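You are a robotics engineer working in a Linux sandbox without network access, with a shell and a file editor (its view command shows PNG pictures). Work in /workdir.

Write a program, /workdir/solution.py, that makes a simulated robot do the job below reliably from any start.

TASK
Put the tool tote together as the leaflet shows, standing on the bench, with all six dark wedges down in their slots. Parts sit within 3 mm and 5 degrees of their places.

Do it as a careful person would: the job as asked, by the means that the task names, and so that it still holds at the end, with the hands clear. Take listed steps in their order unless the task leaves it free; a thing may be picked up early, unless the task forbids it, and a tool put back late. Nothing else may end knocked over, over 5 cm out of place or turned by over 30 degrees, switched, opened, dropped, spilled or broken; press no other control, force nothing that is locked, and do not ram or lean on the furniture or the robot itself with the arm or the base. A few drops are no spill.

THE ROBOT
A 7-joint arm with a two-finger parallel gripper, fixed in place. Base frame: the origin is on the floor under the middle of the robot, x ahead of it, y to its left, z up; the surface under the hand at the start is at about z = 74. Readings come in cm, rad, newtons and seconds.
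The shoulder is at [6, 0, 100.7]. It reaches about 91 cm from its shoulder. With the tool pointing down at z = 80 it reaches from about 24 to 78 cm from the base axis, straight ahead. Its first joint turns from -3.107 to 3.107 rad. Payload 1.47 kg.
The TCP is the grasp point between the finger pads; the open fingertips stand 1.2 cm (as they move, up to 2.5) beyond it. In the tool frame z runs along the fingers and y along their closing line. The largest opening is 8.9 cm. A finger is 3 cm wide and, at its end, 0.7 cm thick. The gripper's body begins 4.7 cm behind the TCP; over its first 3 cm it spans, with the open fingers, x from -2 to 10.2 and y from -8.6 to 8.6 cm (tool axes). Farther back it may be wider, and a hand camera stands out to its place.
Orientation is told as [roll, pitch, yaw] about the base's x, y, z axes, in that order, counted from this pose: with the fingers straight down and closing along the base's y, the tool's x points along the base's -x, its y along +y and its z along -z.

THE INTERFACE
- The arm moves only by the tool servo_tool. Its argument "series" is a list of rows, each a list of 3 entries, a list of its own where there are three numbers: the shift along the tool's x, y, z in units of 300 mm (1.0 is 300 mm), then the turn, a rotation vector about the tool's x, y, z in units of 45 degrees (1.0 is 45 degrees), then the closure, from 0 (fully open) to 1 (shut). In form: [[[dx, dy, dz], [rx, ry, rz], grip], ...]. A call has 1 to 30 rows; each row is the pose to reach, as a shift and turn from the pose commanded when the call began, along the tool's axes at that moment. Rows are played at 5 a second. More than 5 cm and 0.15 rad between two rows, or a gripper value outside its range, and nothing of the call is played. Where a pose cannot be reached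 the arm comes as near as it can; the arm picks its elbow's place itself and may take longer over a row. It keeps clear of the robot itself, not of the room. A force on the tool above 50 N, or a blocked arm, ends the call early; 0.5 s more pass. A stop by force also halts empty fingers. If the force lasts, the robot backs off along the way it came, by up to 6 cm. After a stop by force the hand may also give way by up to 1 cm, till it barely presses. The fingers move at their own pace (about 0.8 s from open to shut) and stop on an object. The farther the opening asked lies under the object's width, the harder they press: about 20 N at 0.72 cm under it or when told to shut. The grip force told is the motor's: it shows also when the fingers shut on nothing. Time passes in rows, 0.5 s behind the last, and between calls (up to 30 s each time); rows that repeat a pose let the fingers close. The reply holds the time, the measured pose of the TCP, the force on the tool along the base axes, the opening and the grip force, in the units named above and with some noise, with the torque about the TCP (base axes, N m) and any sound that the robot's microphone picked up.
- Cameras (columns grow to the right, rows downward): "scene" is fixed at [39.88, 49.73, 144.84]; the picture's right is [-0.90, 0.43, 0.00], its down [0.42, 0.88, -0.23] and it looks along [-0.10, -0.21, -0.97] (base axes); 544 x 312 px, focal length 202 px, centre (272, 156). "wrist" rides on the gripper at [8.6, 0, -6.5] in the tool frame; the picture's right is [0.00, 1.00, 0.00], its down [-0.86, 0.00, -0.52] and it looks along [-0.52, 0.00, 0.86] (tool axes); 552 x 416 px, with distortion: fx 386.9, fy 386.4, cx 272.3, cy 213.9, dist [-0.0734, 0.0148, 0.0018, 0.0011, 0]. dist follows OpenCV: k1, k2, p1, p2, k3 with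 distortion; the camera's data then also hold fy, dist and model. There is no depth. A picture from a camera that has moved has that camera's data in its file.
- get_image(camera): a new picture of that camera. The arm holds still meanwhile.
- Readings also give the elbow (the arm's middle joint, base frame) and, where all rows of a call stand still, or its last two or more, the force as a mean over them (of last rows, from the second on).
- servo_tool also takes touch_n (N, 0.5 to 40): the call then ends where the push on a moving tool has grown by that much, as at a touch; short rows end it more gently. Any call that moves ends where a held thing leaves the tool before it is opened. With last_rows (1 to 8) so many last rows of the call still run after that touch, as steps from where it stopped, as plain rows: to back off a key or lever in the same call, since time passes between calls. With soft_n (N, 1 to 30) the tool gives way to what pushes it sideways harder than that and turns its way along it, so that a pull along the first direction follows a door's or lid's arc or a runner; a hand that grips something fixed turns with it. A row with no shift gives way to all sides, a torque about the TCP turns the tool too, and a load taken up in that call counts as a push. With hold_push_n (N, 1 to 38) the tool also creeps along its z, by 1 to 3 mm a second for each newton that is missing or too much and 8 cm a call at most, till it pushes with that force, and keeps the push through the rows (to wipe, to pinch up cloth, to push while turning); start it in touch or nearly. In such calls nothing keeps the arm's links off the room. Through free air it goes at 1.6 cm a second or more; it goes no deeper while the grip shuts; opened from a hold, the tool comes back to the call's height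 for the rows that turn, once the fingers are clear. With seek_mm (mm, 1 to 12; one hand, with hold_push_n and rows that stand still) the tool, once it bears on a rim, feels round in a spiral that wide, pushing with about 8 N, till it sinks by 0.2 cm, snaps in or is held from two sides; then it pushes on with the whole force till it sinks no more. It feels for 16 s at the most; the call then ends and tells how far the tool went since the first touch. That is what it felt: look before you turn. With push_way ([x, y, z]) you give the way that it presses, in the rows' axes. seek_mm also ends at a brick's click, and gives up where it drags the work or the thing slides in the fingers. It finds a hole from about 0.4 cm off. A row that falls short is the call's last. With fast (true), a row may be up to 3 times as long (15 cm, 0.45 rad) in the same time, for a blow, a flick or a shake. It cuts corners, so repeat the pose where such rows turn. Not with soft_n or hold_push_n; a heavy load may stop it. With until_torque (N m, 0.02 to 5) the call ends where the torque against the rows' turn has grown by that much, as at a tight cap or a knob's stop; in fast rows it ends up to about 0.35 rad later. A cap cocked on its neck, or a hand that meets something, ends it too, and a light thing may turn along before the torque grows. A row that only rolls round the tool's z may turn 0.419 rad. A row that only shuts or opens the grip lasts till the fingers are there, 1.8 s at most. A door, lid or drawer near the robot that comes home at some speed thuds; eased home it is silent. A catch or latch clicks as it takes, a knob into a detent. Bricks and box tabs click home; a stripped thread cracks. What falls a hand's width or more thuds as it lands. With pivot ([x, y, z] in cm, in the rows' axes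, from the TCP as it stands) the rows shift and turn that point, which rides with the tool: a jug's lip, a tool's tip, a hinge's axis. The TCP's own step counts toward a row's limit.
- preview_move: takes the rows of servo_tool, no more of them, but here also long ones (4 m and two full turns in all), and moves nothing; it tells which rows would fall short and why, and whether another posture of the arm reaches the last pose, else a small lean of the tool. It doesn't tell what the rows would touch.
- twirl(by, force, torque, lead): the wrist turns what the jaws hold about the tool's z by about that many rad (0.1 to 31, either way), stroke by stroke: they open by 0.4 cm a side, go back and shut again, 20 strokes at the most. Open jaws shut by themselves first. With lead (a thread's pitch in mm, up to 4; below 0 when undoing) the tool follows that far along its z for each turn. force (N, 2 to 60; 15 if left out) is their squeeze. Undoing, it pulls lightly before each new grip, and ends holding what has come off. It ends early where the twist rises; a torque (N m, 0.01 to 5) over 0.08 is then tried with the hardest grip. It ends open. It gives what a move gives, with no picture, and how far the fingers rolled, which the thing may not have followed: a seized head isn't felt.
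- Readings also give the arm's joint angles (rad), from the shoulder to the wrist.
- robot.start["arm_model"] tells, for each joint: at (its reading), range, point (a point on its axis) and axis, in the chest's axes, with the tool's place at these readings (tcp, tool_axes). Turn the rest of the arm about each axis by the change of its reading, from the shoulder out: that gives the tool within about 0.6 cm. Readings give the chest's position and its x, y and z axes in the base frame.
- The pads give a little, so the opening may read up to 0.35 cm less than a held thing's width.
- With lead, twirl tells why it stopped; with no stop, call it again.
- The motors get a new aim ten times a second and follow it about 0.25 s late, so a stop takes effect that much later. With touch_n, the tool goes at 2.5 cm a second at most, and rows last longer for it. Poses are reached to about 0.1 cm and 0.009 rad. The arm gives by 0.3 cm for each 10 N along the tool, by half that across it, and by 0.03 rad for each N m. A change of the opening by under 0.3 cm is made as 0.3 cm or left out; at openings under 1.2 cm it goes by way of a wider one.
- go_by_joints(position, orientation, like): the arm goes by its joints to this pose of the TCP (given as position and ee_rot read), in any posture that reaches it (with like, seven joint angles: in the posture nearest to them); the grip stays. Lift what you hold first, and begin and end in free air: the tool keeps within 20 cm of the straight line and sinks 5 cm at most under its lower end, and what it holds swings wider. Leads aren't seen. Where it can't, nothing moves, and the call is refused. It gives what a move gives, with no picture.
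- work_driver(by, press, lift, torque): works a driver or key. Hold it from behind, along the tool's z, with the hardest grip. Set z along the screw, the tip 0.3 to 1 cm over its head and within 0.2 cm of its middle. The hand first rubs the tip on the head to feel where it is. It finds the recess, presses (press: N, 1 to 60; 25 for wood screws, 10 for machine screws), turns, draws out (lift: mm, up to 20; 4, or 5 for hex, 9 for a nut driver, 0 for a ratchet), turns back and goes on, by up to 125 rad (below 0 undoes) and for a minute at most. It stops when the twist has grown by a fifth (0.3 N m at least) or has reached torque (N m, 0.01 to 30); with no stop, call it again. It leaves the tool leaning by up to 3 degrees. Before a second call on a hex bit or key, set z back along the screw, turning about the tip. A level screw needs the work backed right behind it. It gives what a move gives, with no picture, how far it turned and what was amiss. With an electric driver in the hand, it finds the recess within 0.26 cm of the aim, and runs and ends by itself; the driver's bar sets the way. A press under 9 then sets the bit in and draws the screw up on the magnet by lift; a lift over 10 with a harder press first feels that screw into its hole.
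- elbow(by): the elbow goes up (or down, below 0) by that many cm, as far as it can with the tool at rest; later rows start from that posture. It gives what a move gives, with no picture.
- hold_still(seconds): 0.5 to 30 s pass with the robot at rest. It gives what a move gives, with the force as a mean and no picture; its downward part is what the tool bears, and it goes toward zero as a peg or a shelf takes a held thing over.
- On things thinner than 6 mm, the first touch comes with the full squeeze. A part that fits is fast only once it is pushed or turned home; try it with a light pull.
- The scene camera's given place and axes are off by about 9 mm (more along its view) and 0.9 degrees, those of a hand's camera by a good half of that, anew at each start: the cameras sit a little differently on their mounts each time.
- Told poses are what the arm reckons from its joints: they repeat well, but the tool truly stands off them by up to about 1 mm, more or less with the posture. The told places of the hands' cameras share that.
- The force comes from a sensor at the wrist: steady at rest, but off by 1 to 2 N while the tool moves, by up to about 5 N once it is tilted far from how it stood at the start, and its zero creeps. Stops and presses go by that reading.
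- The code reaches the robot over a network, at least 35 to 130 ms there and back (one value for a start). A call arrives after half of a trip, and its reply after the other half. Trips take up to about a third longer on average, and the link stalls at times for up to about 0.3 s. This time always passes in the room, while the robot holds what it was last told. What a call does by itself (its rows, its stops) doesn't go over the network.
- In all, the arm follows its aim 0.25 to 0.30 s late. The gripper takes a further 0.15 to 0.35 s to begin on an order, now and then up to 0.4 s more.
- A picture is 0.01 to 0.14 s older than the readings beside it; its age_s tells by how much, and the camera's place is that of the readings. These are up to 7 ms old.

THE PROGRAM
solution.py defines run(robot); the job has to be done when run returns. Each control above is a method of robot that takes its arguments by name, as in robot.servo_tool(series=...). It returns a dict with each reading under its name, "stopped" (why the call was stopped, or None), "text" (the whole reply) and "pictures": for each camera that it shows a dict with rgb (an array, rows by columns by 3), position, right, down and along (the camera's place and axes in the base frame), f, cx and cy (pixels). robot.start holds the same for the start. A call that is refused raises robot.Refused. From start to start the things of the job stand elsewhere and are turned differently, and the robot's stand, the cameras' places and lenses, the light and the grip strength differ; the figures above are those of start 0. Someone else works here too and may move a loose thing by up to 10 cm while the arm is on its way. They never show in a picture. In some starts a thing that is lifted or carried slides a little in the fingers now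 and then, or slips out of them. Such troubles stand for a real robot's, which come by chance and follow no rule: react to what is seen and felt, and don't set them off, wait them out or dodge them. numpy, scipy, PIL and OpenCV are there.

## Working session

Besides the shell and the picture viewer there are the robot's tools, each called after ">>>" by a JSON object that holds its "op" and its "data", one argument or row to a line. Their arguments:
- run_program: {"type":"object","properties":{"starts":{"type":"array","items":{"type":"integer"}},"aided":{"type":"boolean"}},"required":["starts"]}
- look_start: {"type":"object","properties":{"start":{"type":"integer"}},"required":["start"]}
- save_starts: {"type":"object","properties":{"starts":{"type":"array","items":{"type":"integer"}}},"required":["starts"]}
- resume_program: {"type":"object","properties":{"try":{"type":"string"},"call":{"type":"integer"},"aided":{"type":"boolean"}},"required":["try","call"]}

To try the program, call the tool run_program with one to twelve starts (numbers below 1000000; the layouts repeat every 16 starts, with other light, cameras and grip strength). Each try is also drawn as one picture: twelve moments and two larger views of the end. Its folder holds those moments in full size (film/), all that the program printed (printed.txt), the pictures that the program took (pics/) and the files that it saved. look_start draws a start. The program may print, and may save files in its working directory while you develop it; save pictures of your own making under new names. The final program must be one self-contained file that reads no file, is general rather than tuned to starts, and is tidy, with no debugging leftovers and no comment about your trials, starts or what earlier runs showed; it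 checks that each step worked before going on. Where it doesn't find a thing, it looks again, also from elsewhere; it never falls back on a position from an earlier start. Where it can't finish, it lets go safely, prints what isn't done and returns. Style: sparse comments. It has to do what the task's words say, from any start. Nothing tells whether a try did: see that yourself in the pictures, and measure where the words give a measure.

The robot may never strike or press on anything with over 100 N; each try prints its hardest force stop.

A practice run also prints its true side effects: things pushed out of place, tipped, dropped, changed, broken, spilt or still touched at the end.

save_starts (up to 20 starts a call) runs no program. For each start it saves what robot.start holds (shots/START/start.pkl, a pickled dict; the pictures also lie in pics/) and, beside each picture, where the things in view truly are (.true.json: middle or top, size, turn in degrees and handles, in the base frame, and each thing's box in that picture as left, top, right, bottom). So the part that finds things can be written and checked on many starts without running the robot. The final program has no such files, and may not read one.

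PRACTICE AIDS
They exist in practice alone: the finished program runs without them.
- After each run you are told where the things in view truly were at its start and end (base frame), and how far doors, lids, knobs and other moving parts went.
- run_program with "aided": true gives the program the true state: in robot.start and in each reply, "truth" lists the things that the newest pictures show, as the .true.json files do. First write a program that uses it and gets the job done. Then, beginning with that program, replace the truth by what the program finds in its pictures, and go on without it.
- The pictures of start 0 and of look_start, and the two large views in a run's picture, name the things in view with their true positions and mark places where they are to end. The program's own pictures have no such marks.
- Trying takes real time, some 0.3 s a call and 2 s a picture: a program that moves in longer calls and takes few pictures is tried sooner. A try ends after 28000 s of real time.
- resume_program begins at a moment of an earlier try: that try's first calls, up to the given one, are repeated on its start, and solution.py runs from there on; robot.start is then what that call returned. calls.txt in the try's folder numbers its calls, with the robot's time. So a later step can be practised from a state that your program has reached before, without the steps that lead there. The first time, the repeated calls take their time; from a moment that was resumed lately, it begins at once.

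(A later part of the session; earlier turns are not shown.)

View /workdir/tmp/v.png

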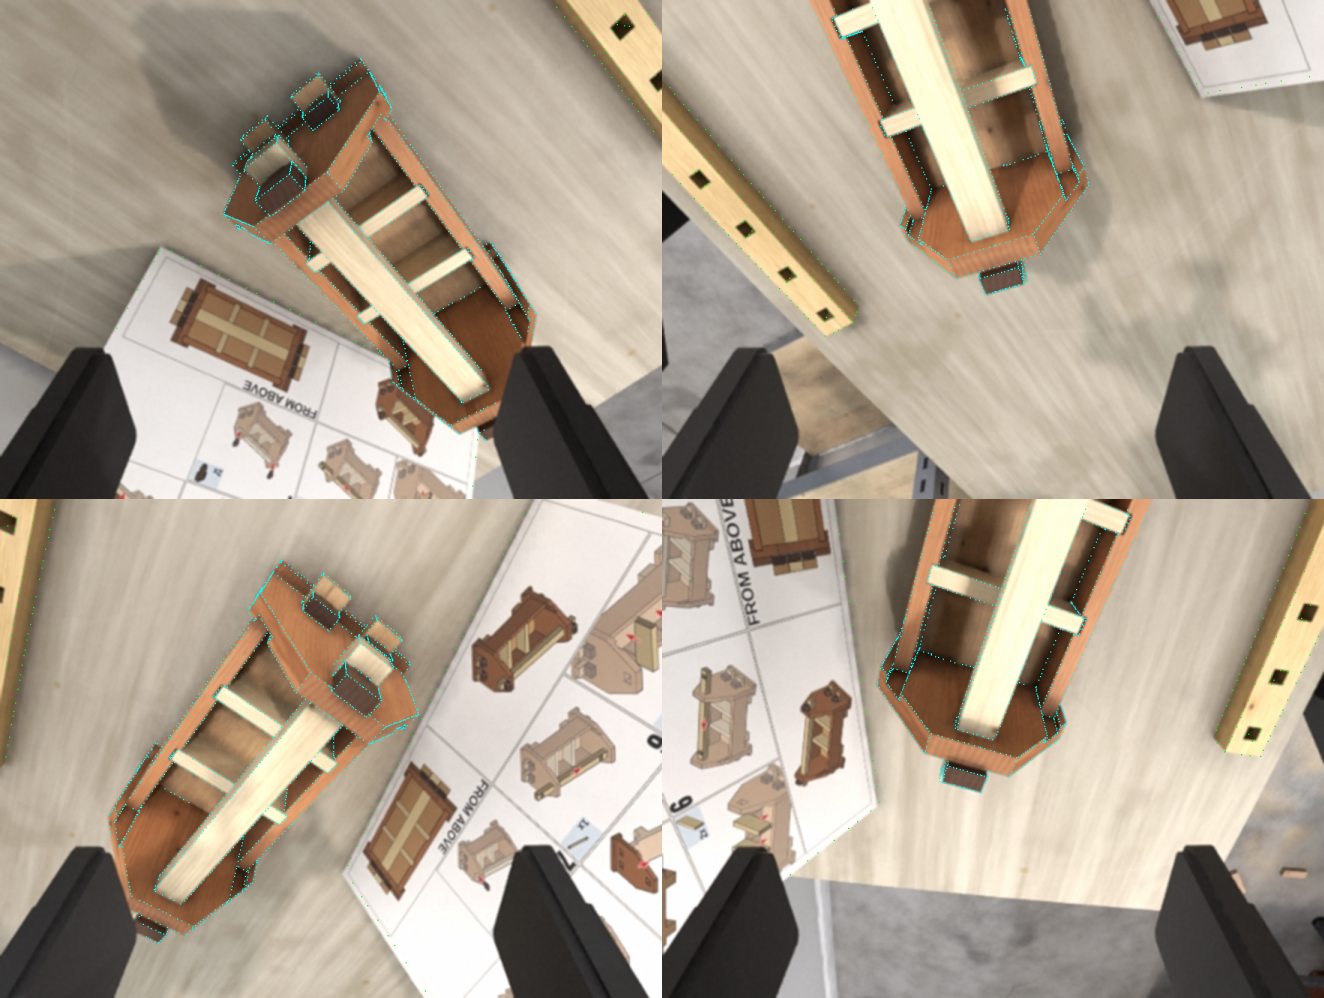

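```bash
cd /workdir && wc -l src/*.py solution.py && ls runs | tail -20
```

```text
   247 src/10_geom.py
   338 src/20_vision.py
   164 src/30_arm.py
   112 src/40_bench.py
   216 src/45_lookout.py
   317 src/50_plan.py
   357 src/60_job.py
    74 src/x_base.py
  1872 solution.py
  3697 total
011_start14
012_start14
013_start14
014_start0
014_start6
015_start1
015_start10
015_start12
015_start2
015_start4
015_start8
015_start9
016_start6
017_start12
018_start4
019_start4
020_start11
020_start12
021_start12
022_start12
```

```bash
cd /workdir && cat src/10_geom.py src/20_vision.py
```

```text
"""Assembles the tool tote: ends, four wedges, sides, dividers, handle bar, two wedges.

Lengths are in cm and angles in rad. A pose is a 4x4 matrix in the base frame.
"""
import functools
import itertools

import cv2
import numpy as np
from scipy.spatial import ConvexHull
from scipy.spatial.transform import Rotation

# ---------------------------------------------------------------- geometry

X, Y, Z = np.eye(3)


def pose(R=np.eye(3), t=(0, 0, 0)):
    T = np.eye(4)
    T[:3, :3], T[:3, 3] = R, t
    return T


def shift(*t):
    return pose(t=t if len(t) == 3 else t[0])


def spin(w):
    return pose(cv2.Rodrigues(np.array(w, float))[0])


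def spin_about(point, w):
    return shift(point) @ spin(w) @ shift(-np.asarray(point))


def inv(T):
    return pose(T[:3, :3].T, -T[:3, :3].T @ T[:3, 3])


def rigid(T):
    """The pose freed of rounding errors."""
    u, _, v = np.linalg.svd(T[:3, :3])
    return pose(u @ v, T[:3, 3])


def carry(T, points):
    return np.asarray(points) @ T[:3, :3].T + T[:3, 3]


def rotvec(T):
    return Rotation.from_matrix(T[:3, :3]).as_rotvec()


def norm(v):
    return np.linalg.norm(v, axis=-1)


def unit(v):
    return v / np.maximum(norm(v), 1e-9)[..., None]


def wrap(angle):
    return (angle + np.pi) % (2 * np.pi) - np.pi


def heading(v):
    return np.arctan2(v[1], v[0])


def blend(A, B, k):
    D = inv(A) @ B
    return A @ shift(D[:3, 3] * k) @ spin(rotvec(D) * k)


def line(A, B, step=1.0, turn=0.1):
    """Poses from A (left out) to B."""
    D = inv(A) @ B
    n = int(max(norm(D[:3, 3]) / step, norm(rotvec(D)) / turn, 1) + 0.999)
    return [blend(A, B, k / n) for k in range(1, n + 1)]


def box(x0, x1, y0, y1, z0, z1, z1_far=None):
    z2 = z1 if z1_far is None else z1_far
    return np.array([[x0, y0, z0], [x1, y0, z0], [x1, y1, z0], [x0, y1, z0],
                     [x0, y0, z1], [x1, y0, z1], [x1, y1, z2], [x0, y1, z2]], float)


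def mirrored(blocks, axis):
    return blocks + [b * (1 - 2 * axis) for b in blocks]


def planes(blocks):
    a, b, c = (blocks[:, i] for i in ([0, 4, 0, 1, 2, 3], [1, 5, 1, 2, 3, 0], [2, 6, 5, 6, 7, 4]))
    normals = unit(np.cross(b - a, c - a))
    normals *= np.sign(((a - blocks.mean(1)[:, None]) * normals).sum(2))[..., None]
    return normals, (normals * a).sum(2)


def hidden(normals, offsets, points, eye):
    """Which points have one of these convex blocks between themselves and the eye."""
    flat = normals.reshape(-1, 3).T
    rate = ((eye - points) @ flat).reshape(len(points), -1, 6)
    rate[np.abs(rate) < 1e-9] = 1e-9
    t = (offsets - (points @ flat).reshape(rate.shape)) / rate
    return (np.where(rate < 0, t, 0).max(2).clip(0) < np.where(rate > 0, t, 1).min(2).clip(None, 1)).any(1)


class Solid:
    """A body made of convex blocks."""

    def __init__(self, blocks):
        self.blocks = np.array(blocks)
        self.normals, self.offsets = planes(self.blocks)
        self.skin = self.blocks.reshape(-1, 3)
        self.hull = self.skin[ConvexHull(self.skin).vertices]
        self.low, self.high = self.skin.min(0), self.skin.max(0)
        self.middle, self.radius = (self.low + self.high) / 2, norm(self.high - self.low) / 2

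    def distance(self, points):
        heights = (points @ self.normals.reshape(-1, 3).T).reshape(*points.shape[:-1], -1, 6)
        return (heights - self.offsets).max(-1).min(-1)

    def inside(self, points):
        return self.distance(points) < 1e-6

    def gap(self, other, T, most=4.0):
        """How far it is to another solid that stands at T in this one's frame."""
        if norm(carry(T, other.middle) - self.middle) > self.radius + other.radius + most:
            return most
        for solid, points in ((self, carry(T, other.skin)), (other, carry(inv(T), self.skin))):
            points = points[((points > solid.low - most) & (points < solid.high + most)).all(1)]
            if len(points) and most > 0:
                most = min(most, solid.distance(points).min())
        return most


class Shape(Solid):
    """A kind of thing, with points along its edges and over its skin.

    twins are the half turns that leave it the same, rests the ways it can lie on a bench.
    """

    def __init__(self, name, tone, blocks, twins=(), rests=(), spacing=0.12):
        super().__init__(blocks)
        self.name, self.tone = name, tone
        self.twins = [np.eye(4)] + [spin_about(self.middle, np.pi * axis) for axis in twins]
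        self.rests = [self.set_down(spin(w)) for w in [(0, 0, 0), *rests]]
        self.trace_edges(spacing)
        self.cover_skin(1.2 if self.radius > 20 else 0.8)

    def set_down(self, T):
        x, y, _ = carry(T, self.middle)
        return shift(-x, -y, -carry(T, self.hull)[:, 2].min()) @ T

    def trace_edges(self, spacing):
        angles = (np.arange(24) + 0.37) * np.pi / 12
        pairs = [(i, (i + 1) % 4) for i in range(4)]
        pairs += [(i + 4, j + 4) for i, j in pairs] + [(i, i + 4) for i in range(4)]
        rows = []
        for block, (i, j) in itertools.product(self.blocks, pairs):
            length = norm(block[j] - block[i])
            if length < 0.2:
                continue
            n = max(1, int(length / spacing))
            along = (block[j] - block[i]) / length
            points = block[i] + np.outer((np.arange(n) + 0.5) / n * length, along)
            u = unit(np.cross(along, [0.3, 0.5, 0.8]))
            ring = np.outer(np.cos(angles), u) + np.outer(np.sin(angles), np.cross(along, u))
            for point, solid in zip(points, self.inside(points[:, None] + 0.01 * ring)):
                if solid.sum() not in (0, 12, 24):
                    rows.append([*point, *along, *unit(ring[~solid].mean(0)), np.cos(solid.mean() * np.pi)])
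        rows = np.array(rows)
        keys = np.c_[rows[:, :3] * 1.3 / spacing, np.abs(rows[:, 3:6]) * 5].round()
        rows = rows[np.sort(np.unique(keys, axis=0, return_index=True)[1])]
        self.edges, self.along, self.outward, self.sharpness = rows[:, :3], rows[:, 3:6], rows[:, 6:9], rows[:, 9]
        self.range = 11 / ((np.arange(len(rows)) * 0.618) % 1 + 0.01)  # from afar fewer points will do

    def cover_skin(self, spacing):
        points = []
        for b in self.blocks:
            counts = [int(norm(b[i] - b[0]) / spacing) + 2 for i in (1, 3, 4)]
            u, v, w = (g.reshape(-1, 1) for g in np.meshgrid(*(np.linspace(0, 1, n) for n in counts)))
            low, high = ((b[k] * (1 - u) + b[k + 1] * u) * (1 - v) + (b[k + 3] * (1 - u) + b[k + 2] * u) * v
                         for k in (0, 4))
            points.append((low * (1 - w) + high * w)[(np.c_[u, v, w] % 1 == 0).any(1)])
        points = np.concatenate(points)
        self.skin = points[np.unique((points * 4).round(), axis=0, return_index=True)[1]]


def slotted_tip(x0, y, half, z0, z1):
    near, far, slot = 11.445, 12.725, 0.64
    return [box(x0, near, y - half, y + half, z0, z1), box(far, 14, y - half, y + half, z0, z1),
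            box(near, far, y - half, y - slot, z0, z1), box(near, far, y + slot, y + half, z0, z1)]


def end_blocks():
    def roof(y):
        return 16.4 - (y - 2.6) * 7.2 / 4.3

    return [box(-1.7, 1.7, -6.9, 6.9, 0, 1.2), box(-0.7, 0.7, -6.9, 6.9, 1.2, 2.56),
            box(-0.7, 0.7, -1.26, 1.26, 2.56, 4.04), box(-0.7, 0.7, -2.6, 2.6, 4.04, 13.36),
            box(-0.7, 0.7, -2.6, 2.6, 15.04, 16.4), box(-0.7, -0.65, -1.24, 1.24, 13.36, 15.04),
            *mirrored([box(-0.7, 0.7, 1.24, 2.6, 13.36, 15.04), box(-0.7, 0.7, 3.94, 4.96, 2.56, 4.04),
                       box(-0.7, 0.7, 2.6, 4.96, 4.04, 16.4, roof(4.96)),
                       box(-0.7, 0.2, 4.96, 6.24, 2.56, roof(4.96), roof(6.24)),
                       box(-0.7, 0.7, 6.24, 6.9, 2.56, roof(6.24), 9.2)], Y)]


def wedge_blocks():
    tip = np.r_[box(-0.4, 0.4, -0.4, 0.4, 0, 1)[:4], box(-0.6, 0.6, -0.6, 0.6, 0, 0.6)[4:]]
    return [box(-0.6, 0.6, -1.2, 1.2, 2.2, 4.2), box(-0.6, 0.6, -0.6, 0.6, 0.6, 2.2), tip]


def stand_blocks():
    cuts = [-16.2] + [(i - 2.5) * 5.6 + d for i in range(6) for d in (-0.67, 0.67)] + [16.2]
    return mirrored([box(-16.2, 16.2, 0.67, 1.8, 0, 2.8)], Y) + [
        box(a, b, -0.67, 0.67, 0, 2.8) for a, b in zip(cuts[::2], cuts[1::2])]


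QUARTER = np.pi / 2
BOTTOM = Shape('bottom', 'beech', [box(-10, 10, -4.95, 4.95, 2.6, 4)] + mirrored(
    [box(5.2, 8, -4.95, 4.95, 0, 2.6)] + mirrored(slotted_tip(10, 2.6, 1.3, 2.6, 4), Y), X), [Z])
END = Shape('end', 'cherry', end_blocks(), [], [X * QUARTER, -X * QUARTER, Y * 1.637, Y * -1.637])
SIDE = Shape('side', 'cherry', [box(-10.45, 10.45, -0.6, 0.2, 0, 5.4), box(-2.76, 2.76, 0.2, 0.6, 0, 5.4)]
             + mirrored([box(4.04, 10.45, 0.2, 0.6, 0, 5.4)], X), [Y], [X * QUARTER, -X * QUARTER, Y * QUARTER])
DIVIDER = Shape('divider', 'pine', [box(-5.35, 5.35, -0.6, 0.6, 0, 4)], [X, Y, Z], [X * QUARTER, Y * QUARTER])
HANDLE = Shape('handle bar', 'pine', mirrored(slotted_tip(0, 0, 1.2, 0, 1.6), X), [X, Y, Z], [X * QUARTER])
WEDGE = Shape('wedge', 'walnut', wedge_blocks(), [Z], [Y * QUARTER, X * QUARTER, X * 1.222, X * np.pi], 0.08)
STAND = Shape('key stand', 'deal', stand_blocks(), [Z], spacing=0.2)
LEAFLET = Shape('leaflet', 'paper', [np.r_[box(-21, 21, -9.75, 9.65, 0, 1)[:4], box(-21, 21, 5.4, 5.6, 0, 26.3)[4:]]],
                spacing=0.4)


class Thing:
    def __init__(self, shape, T):
        self.shape, self.T = shape, T
        self.seat = None
        self.lost = False

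    @property
    def middle(self):
        return carry(self.T, self.shape.middle)

    @property
    def skin(self):
        return carry(self.T, self.shape.skin)


# ---------------------------------------------------------------- vision

CAMERA = pose(Rotation.from_matrix([[0, -0.8558, -0.5172], [1, 0, 0], [0, -0.5172, 0.8558]]).as_matrix(),
              (8.63, 0, -6.41))
# Mean and spread of log(R/G), log(G/B) and log(G), counted from the bench's colour.
TONES = {
    'bench': [((0, 0, 0), (.02, .022, .2)), ((.02, .03, -.55), (.025, .035, .3))],
    'grey': [((-.035, -.12, -.2), (.04, .05, .8))],
    'paper': [((-.045, -.1, .33), (.025, .035, .15))],
    'beech': [((.14, .165, .09), (.02, .027, .16)), ((.17, .21, -.55), (.045, .06, .35))],
    'cherry': [((.28, .22, -.2), (.035, .04, .22)), ((.35, .31, -.7), (.06, .08, .45))],
    'pine': [((.02, .063, .27), (.02, .02, .14)), ((.075, .145, -.35), (.035, .05, .27)),
             ((.14, .19, -.45), (.04, .04, .2))],
    'walnut': [((.2, .06, -.87), (.03, .03, .18)), ((.22, .14, -1.2), (.06, .07, .33))],
    'deal': [((.07, .175, .2), (.025, .027, .14)), ((.16, .32, -.55), (.05, .09, .35))],
}
WIDE = (20, 16, 12, 9, 7, 5, 4, 3, 2, 2)
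ON_BENCH = np.array([3, 3, 0.02, 0.0005, 0.0005, 0.5])


def tip_reach(opening):
    return np.interp(opening, [0, 1.2, 2.7, 4.5, 6.7, 8.9], [2.45, 2.42, 2.36, 2.2, 1.8, 1.2])


def finger_blocks(opening, margin=0.0):
    y, tip, m = opening / 2, tip_reach(opening), margin
    return np.array(mirrored([box(-1.5 - m, 1.5 + m, y - m / 3, y + 0.75 + m, tip - 1.9, tip + m),
                              box(-1.5 - m, 1.5 + m, y - m / 3, y + 1.35 + m, -4.7, tip - 1.8 + m)], Y))


def sample(image, uv):
    flat = np.asarray(uv, np.float32).reshape(-1, 2)
    pad = -len(flat) % 512
    grid = np.r_[flat, np.zeros((pad, 2), np.float32)].reshape(-1, 512, 2)
    out = cv2.remap(image, grid, None, cv2.INTER_LINEAR, borderMode=cv2.BORDER_REPLICATE)
    return out.reshape(-1, *image.shape[2:])[:len(flat)].reshape(*uv.shape[:-1], *image.shape[2:])


def tone_shares(colour, burnt):
    """How well each pixel suits each tone. Where a channel is burnt out, its colour is only a lower bound."""
    like = dict.fromkeys(TONES, 0)
    for tone, modes in TONES.items():
        for mean, spread in modes:
            off = (colour - np.float32(mean)) / np.float32(spread)
            off[burnt & (off < 0)] = 0
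            like[tone] += (1 + np.einsum('ijk,ijk->ij', off, off) / 4) ** -4 / np.float32(np.prod(spread) ** 0.5)
    ground = like['bench'] + like['grey']
    rivals = 0.15 * (sum(like.values()) - ground)
    return {tone: l / (l + 0.01 + rivals + (ground - l if tone in ('bench', 'grey') else ground - 0.15 * l))
            for tone, l in like.items()}


class Camera:
    """What is learnt about a camera: how it sits on its mount and how it shows the bench."""

    def __init__(self):
        self.offset, self.bench = np.eye(4), None


class View:
    def __init__(self, picture, camera, opening=None):
        self.camera, self.opening = camera, opening
        axes = np.c_[picture['right'], picture['down'], picture['along']]
        self.told = pose(Rotation.from_matrix(axes).as_matrix(), picture['position'])
        self.tool = self.told @ inv(CAMERA)
        self.focal = np.array([picture['f'], picture.get('fy', picture['f'])])
        self.centre = np.array([picture['cx'], picture['cy']]) - 0.5
        self.dist = picture.get('dist', np.zeros(5))
        rgb = np.asarray(picture['rgb'], np.float32)
        self.size = np.array(rgb.shape[1::-1])
        self.image = cv2.GaussianBlur(rgb, (0, 0), 0.6)
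        log = np.log(cv2.GaussianBlur(rgb, (0, 0), 1.0) + 4)
        self.colour = np.dstack([log[..., 0] - log[..., 1], log[..., 1] - log[..., 2], log[..., 1]])
        self.shares = None

    @property
    def T(self):
        return self.told @ self.camera.offset

    def tone(self, name):
        if self.shares is None:
            colour = self.colour - self.camera.bench
            plain = (np.abs(colour) < [0.025, 0.03, 0.7]).all(2)
            if plain.mean() > 0.1:
                colour[..., 2] -= np.clip(np.percentile(colour[plain, 2], 60), -0.3, 0.3)
            self.shares = tone_shares(colour, self.image[..., [0, 1, 1]] > 250)
            self.shares['paper'] = cv2.morphologyEx(  # the drawings on it count as paper
                self.shares['paper'], cv2.MORPH_CLOSE, cv2.getStructuringElement(cv2.MORPH_CROSS, (91, 91)))
        return self.shares[name]

    def project(self, points):
        c = carry(inv(self.T), points)
        depth = np.maximum(c[..., 2], 1)
        x, y = c[..., 0] / depth, c[..., 1] / depth
        k1, k2, p1, p2, k3 = self.dist
        r2 = np.minimum(x * x + y * y, 2)
        gain = 1 + r2 * (k1 + r2 * (k2 + r2 * k3))
        uv = np.stack([x * gain + 2 * p1 * x * y + p2 * (r2 + 2 * x * x),
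                       y * gain + p1 * (r2 + 2 * y * y) + 2 * p2 * x * y], -1) * self.focal + self.centre
        return uv, (c[..., 2] > 3) & (uv > 4).all(-1) & (uv < self.size - 5).all(-1)

    def outline(self, blocks):
        mask = np.zeros(self.size[::-1], np.uint8)
        for block in blocks:
            if carry(inv(self.T), block)[:, 2].max() > 3:
                cv2.fillConvexPoly(mask, cv2.convexHull(self.project(block)[0].round().astype(np.int32)), 1)
        return mask

    def fingers(self):
        return [] if self.opening is None else carry(self.tool, finger_blocks(self.opening, 0.15))

    def visible(self, thing, others):
        """Indices of the edge points that this picture can show."""
        shape, T, eye = thing.shape, thing.T, self.T[:3, 3]
        index = np.nonzero(norm(carry(T, shape.edges) - eye) < shape.range)[0]
        index = index[self.project(carry(T, shape.edges[index]))[1]]
        lifted = shape.edges + 0.05 * shape.outward
        if len(index):
            index = index[~hidden(shape.normals, shape.offsets, lifted[index], carry(inv(T), eye))]
        if len(index) and self.opening is not None:
            index = index[~hidden(*planes(self.fingers()), carry(T, lifted[index]), eye)]
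        ray = carry(T, shape.middle) - eye
        for other in others:
            k = np.clip((other.middle - eye) @ ray / (ray @ ray), 0, 1)
            near = norm(eye + k * ray - other.middle) < other.shape.radius + k * shape.radius + 1
            if len(index) and near and other is not thing:
                back = inv(other.T)
                index = index[~hidden(other.shape.normals, other.shape.offsets,
                                      carry(back @ T, lifted[index]), carry(back, eye))]
        return index

    def match(self, shape, T, index, span):
        """Seeks each edge point across its edge: offset (px), weight, slope (px per cm), support, rim."""
        points, along, outward = carry(T, shape.edges[index]), *(
            v[index] @ T[:3, :3].T for v in (shape.along, shape.outward))
        rays = points - self.T[:3, 3]
        across = unit(np.cross(rays, along))
        across *= np.where((across * outward).sum(1) < 0, -1, 1)[:, None]
        rim = np.abs((unit(np.cross(across, along)) * outward).sum(1)) < shape.sharpness[index]
        uv, framed = self.project(points)
        tangent = unit(self.project(points + 0.02 * along)[0] - uv)
        normal = tangent[:, ::-1] * [1, -1]
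        gain = ((self.project(points + 0.02 * across)[0] - uv) * normal).sum(1) / 0.02
        normal *= np.sign(gain)[:, None]
        steps = np.arange(-span - 2.5, span + 2.6, 0.5)
        spots = uv[:, None] + normal[:, None] * steps[:, None]
        profile = sum(sample(self.image, spots + k * tangent[:, None]) for k in (-1.5, 0, 1.5)) / 3
        slope = norm(profile[:, 5:-3] - profile[:, 3:-5]) / np.sqrt(profile[:, 4:-4].mean(2) / 120 + 0.1)
        tone = sample(self.tone(shape.tone), spots)
        inner, outer, steps = tone[:, :-8], tone[:, 8:], steps[4:-4]
        fitting = np.where(rim[:, None], (0.15 + 0.85 * inner) * (1 - 0.6 * outer),
                           0.15 + 0.85 * np.minimum(inner, outer))
        if span > 6:  # from afar only the outline can be told from other edges
            fitting = rim[:, None] * np.clip(1.6 * inner, 0, 1) * np.clip(1 - 1.6 * outer, 0, 1)
        merit = slope / (slope + 15) * fitting * np.exp(-0.5 * (steps / (0.6 * span)) ** 2)
        merit = merit[:, 1:-1] * ((slope[:, 1:-1] > slope[:, :-2]) & (slope[:, 1:-1] >= slope[:, 2:]))
        i, j = np.arange(len(index)), merit.argmax(1) + 1
        a, b, c = slope[i, j - 1], slope[i, j], slope[i, j + 1]
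        found = framed & (merit.max(1) > 0)
        offset = np.where(found, steps[j] + 0.25 * (a - c) / np.minimum(a - 2 * b + c, -1e-6), span)
        weight = found * np.clip(b / 20, 0, 1) ** 2 * np.clip(fitting[i, j] * 2.5, 0, 1)
        support = found * np.clip((b - 3) / 7, 0, 1) * np.exp(-0.5 * (offset / 0.9) ** 2)
        support *= np.clip(0.2 + 2 * inner[i, j], 0, 1)
        shaded = outward[:, 2] < -0.4  # lower edges merge with the shadow
        weight *= np.where(shaded, 0.3, 1) / (1 + (offset / ((0.7 if span > 6 else 0.3) * span)) ** 2) ** 2
        return offset, weight, across * np.abs(gain)[:, None], support, rim & ~shaded


class Fit:
    """Draws the edges of things that move as one onto those in some pictures.

    spread holds what is known beforehand: three shifts and three turns, about the axes of the pose `about`.
    """

    def __init__(self, things, views, others, spread=ON_BENCH, about=None, spans=(6, 5, 4, 3, 2, 2), move=np.eye(4)):
        about = shift(things[0].T[:3, 3]) if about is None else about
        others = [other for other in others if other not in things]
        back, stiffness = inv(about), np.diag(np.asarray(spread, float) ** -2)
        for step, span in enumerate(spans):
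            if step in (0, len(spans) - 2):
                group = [Thing(thing.shape, move @ thing.T) for thing in things]
                seen = [(view, thing, view.visible(moved, others + group))
                        for view in views for thing, moved in zip(things, group)]
            so_far = back @ move @ about
            H, g = stiffness.copy(), -stiffness @ np.r_[so_far[:3, 3], rotvec(so_far)]
            support, rims = [np.zeros(0)], [np.zeros(0, bool)]
            for view, thing, index in seen:
                if len(index) > 3:
                    offset, weight, slope, good, rim = view.match(thing.shape, move @ thing.T, index, span)
                    slope = slope @ about[:3, :3]
                    J = np.c_[slope, np.cross(carry(back @ move @ thing.T, thing.shape.edges[index]), slope)]
                    H += J.T @ (J * weight[:, None])
                    g += J.T @ (weight * offset)
                    support.append(good)
                    rims.append(rim)
            change = np.linalg.solve(H, g)
            move = rigid(about @ shift(change[:3]) @ spin(change[3:]) @ back @ move)
        support, rims = np.concatenate(support), np.concatenate(rims)
        self.move, self.T = move, rigid(move @ things[0].T)
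        self.count, self.total = rims.sum(), support.sum()
        self.score = support[rims].sum() / (self.count + 3)
        self.doubt = np.sqrt(np.diag(np.linalg.inv(H)))


def bench_colour(colours):
    """The commonest warm colour among these."""
    colours = colours[(colours[:, 0] > -0.05) & (colours[:, 1] > 0.02)]
    colours = colours[::max(1, len(colours) // 1500)] / [0.015, 0.02, 0.25]
    near = norm(colours[:, None] - colours) < 1.5
    return np.float32(np.median(colours[near[near.sum(1).argmax()]], 0) * [0.015, 0.02, 0.25])


def calibrate(camera, things, views, spans):
    """Fits the camera's offset together with the things' places. Returns how far the bench's height moved."""
    rise = 0.0
    for span in spans:
        n = 7 + 3 * len(things)
        H, g = np.diag(np.r_[[4.0] * 3, [1e4] * 3, 4.0, np.ones(n - 7)]), np.zeros(n)
        for view, (k, thing) in itertools.product(views, enumerate(things)):
            index = view.visible(thing, things)
            if len(index) < 10:
                continue
            offset, weight, slope, _, _ = view.match(thing.shape, thing.T, index, span)
            points = carry(thing.T, thing.shape.edges[index])
            local = slope @ view.T[:3, :3]
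            J = np.zeros((len(index), n))
            J[:, :7] = np.c_[-local, -np.cross(carry(inv(view.T), points), local), slope[:, 2]]
            J[:, 7 + 3 * k:10 + 3 * k] = np.c_[slope[:, :2], np.cross(points - thing.T[:3, 3], slope)[:, 2]]
            H += J.T @ (J * weight[:, None])
            g += J.T @ (weight * offset)
        change = np.linalg.solve(H, g)
        camera.offset = camera.offset @ shift(change[:3]) @ spin(change[3:6])
        for thing, (x, y, turn) in zip(things, change[7:].reshape(-1, 3)):
            thing.T = shift(x, y, change[6]) @ spin_about(thing.T[:3, 3], turn * Z) @ thing.T
        rise += change[6]
    return rise


def floor_grid(low, high, cell):
    return np.stack(np.meshgrid(*(np.arange(a, b, cell) for a, b in zip(low, high))), -1)


def at_height(grid, z):
    return np.concatenate([grid, np.full((*grid.shape[:-1], 1), z)], -1)


def same_both_ways(shape, T):
    return any(abs(rotvec(T @ twin @ inv(T))[2]) > 3 for twin in shape.twins)


def template_peaks(shape, rest, evidence, grid, allowed, count):
    """Allowed places on the grid where slices of the resting shape agree with evidence(height)."""
    cell = grid[0, 1, 0] - grid[0, 0, 0]
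    hull = carry(rest, shape.hull)
    top, reach = hull[:, 2].max(), norm(hull[:, :2]).max()
    half = int((reach + 1.5) / cell) + 1
    patch = floor_grid([-half * cell] * 2, [(half + 0.5) * cell] * 2, cell / 2)[:4 * half + 1, :4 * half + 1]
    layers = []
    for z in [0.5, 3] if shape is LEAFLET else [top - 0.1, 0.55 * top, 0.2 * top][:3 if top > 2 else 1]:
        solid = shape.inside(carry(inv(rest), at_height(patch, z))).astype(np.float32)
        ring = cv2.dilate(solid, np.ones((2 * int(2 / cell) + 1,) * 2)) - cv2.dilate(solid, np.ones((3, 3)))
        if shape is LEAFLET:
            solid, ring = (part * (patch[..., 1] < 0.6 * z - 7) for part in (solid, ring))
        kernel = solid / solid.sum() - (0.3 if layers else 1 if shape is LEAFLET else 0.7) * ring / ring.sum()
        layers.append((kernel * (0.5 if layers else 1), evidence(z)))
    halves = same_both_ways(shape, rest) or (shape is not LEAFLET and top > 5)
    turns = np.arange(0, np.pi if halves else 2 * np.pi, min(0.26, 1.0 / reach))
    best, best_turn = np.full(grid.shape[:2], -9, np.float32), np.zeros(grid.shape[:2])
    for turn in turns:
        warp = cv2.getRotationMatrix2D((2 * half, 2 * half), -np.degrees(turn), 1)
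        score = 0
        for kernel, layer in layers:
            turned = cv2.blur(cv2.warpAffine(kernel, warp, kernel.shape), (3, 3))[::2, ::2] * 4
            score = score + cv2.filter2D(layer, -1, turned, borderType=cv2.BORDER_CONSTANT)
        best_turn[score > best] = turn
        best = np.maximum(best, score)
    best *= allowed * 2 / (len(layers) + 1)
    peaks = []
    for _ in range(count):
        cell_index = np.unravel_index(best.argmax(), best.shape)
        peaks.append((best[cell_index], shift(*grid[cell_index], 0) @ spin(best_turn[cell_index] * Z) @ rest))
        best[norm(grid - grid[cell_index]) < max(1.5, 0.4 * reach)] = -9
    return peaks


def evidence_for(shape, views, others, grid, level):
    """How far the pictures agree that the shape's colour is at some height over the grid."""
    maps = []
    for view in views:
        free = 1 - view.outline(view.fingers()).astype(np.float32)
        for other in others:
            covered = cv2.dilate(view.outline(carry(other.T, other.shape.blocks)), np.ones((5, 5)))
            free *= 1 - covered * (1 if other.shape is LEAFLET else np.minimum(1, 3 * view.tone(other.shape.tone)))
        maps.append(np.dstack([free * view.tone(shape.tone), free]))

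    def evidence(z):
        total = np.zeros((*grid.shape[:2], 2))
        for view, both in zip(views, maps):
            uv, framed = view.project(at_height(grid, level + z))
            total = total + sample(both, uv) * framed[..., None]
        return (total[..., 0] / (total[..., 1] + 0.4)).astype(np.float32)

    return evidence


def turned_round(shape, T):
    return spin_about(carry(T, shape.middle), np.pi * Z) @ T


def best_facing(shape, fit, views, others):
    """Some things look much the same both ways round: takes the way that shows more of their edges."""
    if shape is LEAFLET or same_both_ways(shape, fit.T):
        return fit
    spans = (3, 2, 2) if fit.score > 0.7 else WIDE
    other_way = Fit([Thing(shape, turned_round(shape, fit.T))], views, others, spans=spans)
    return max(fit, other_way, key=lambda f: f.total)


def overlap(shape, T, other):
    return other.shape.inside(carry(inv(other.T) @ T, shape.skin)).mean()


def search(shape, views, others, spot, radius, rests, count=3):
    """Fits of the shape where it may rest within radius of a spot and at its height, best first."""
    reach = radius + min(shape.radius + 2, 24)
    grid = floor_grid(spot[:2] - reach, spot[:2] + reach, 0.3 if shape is WEDGE else 0.8 if shape is LEAFLET else 0.4)
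    evidence = functools.lru_cache(None)(evidence_for(shape, views, others, grid, spot[2]))
    allowed, fits = norm(grid - spot[:2]) < radius, []
    peaks = [peak for rest in rests for peak in template_peaks(shape, rest, evidence, grid, allowed, count)]
    for merit, T in sorted(peaks, key=lambda peak: -peak[0]):
        if merit > 0.12:
            fit = best_facing(shape, Fit([Thing(shape, shift(spot[2] * Z) @ T)], views, others, spans=WIDE), views, others)
            if fit.count > 20 and all(overlap(shape, fit.T, other) < 0.1 for other in others):
                fits.append(fit)
                if fit.score > 0.8 and len(rests) == 1:
                    break
    return sorted(fits, key=lambda f: -f.score)
```

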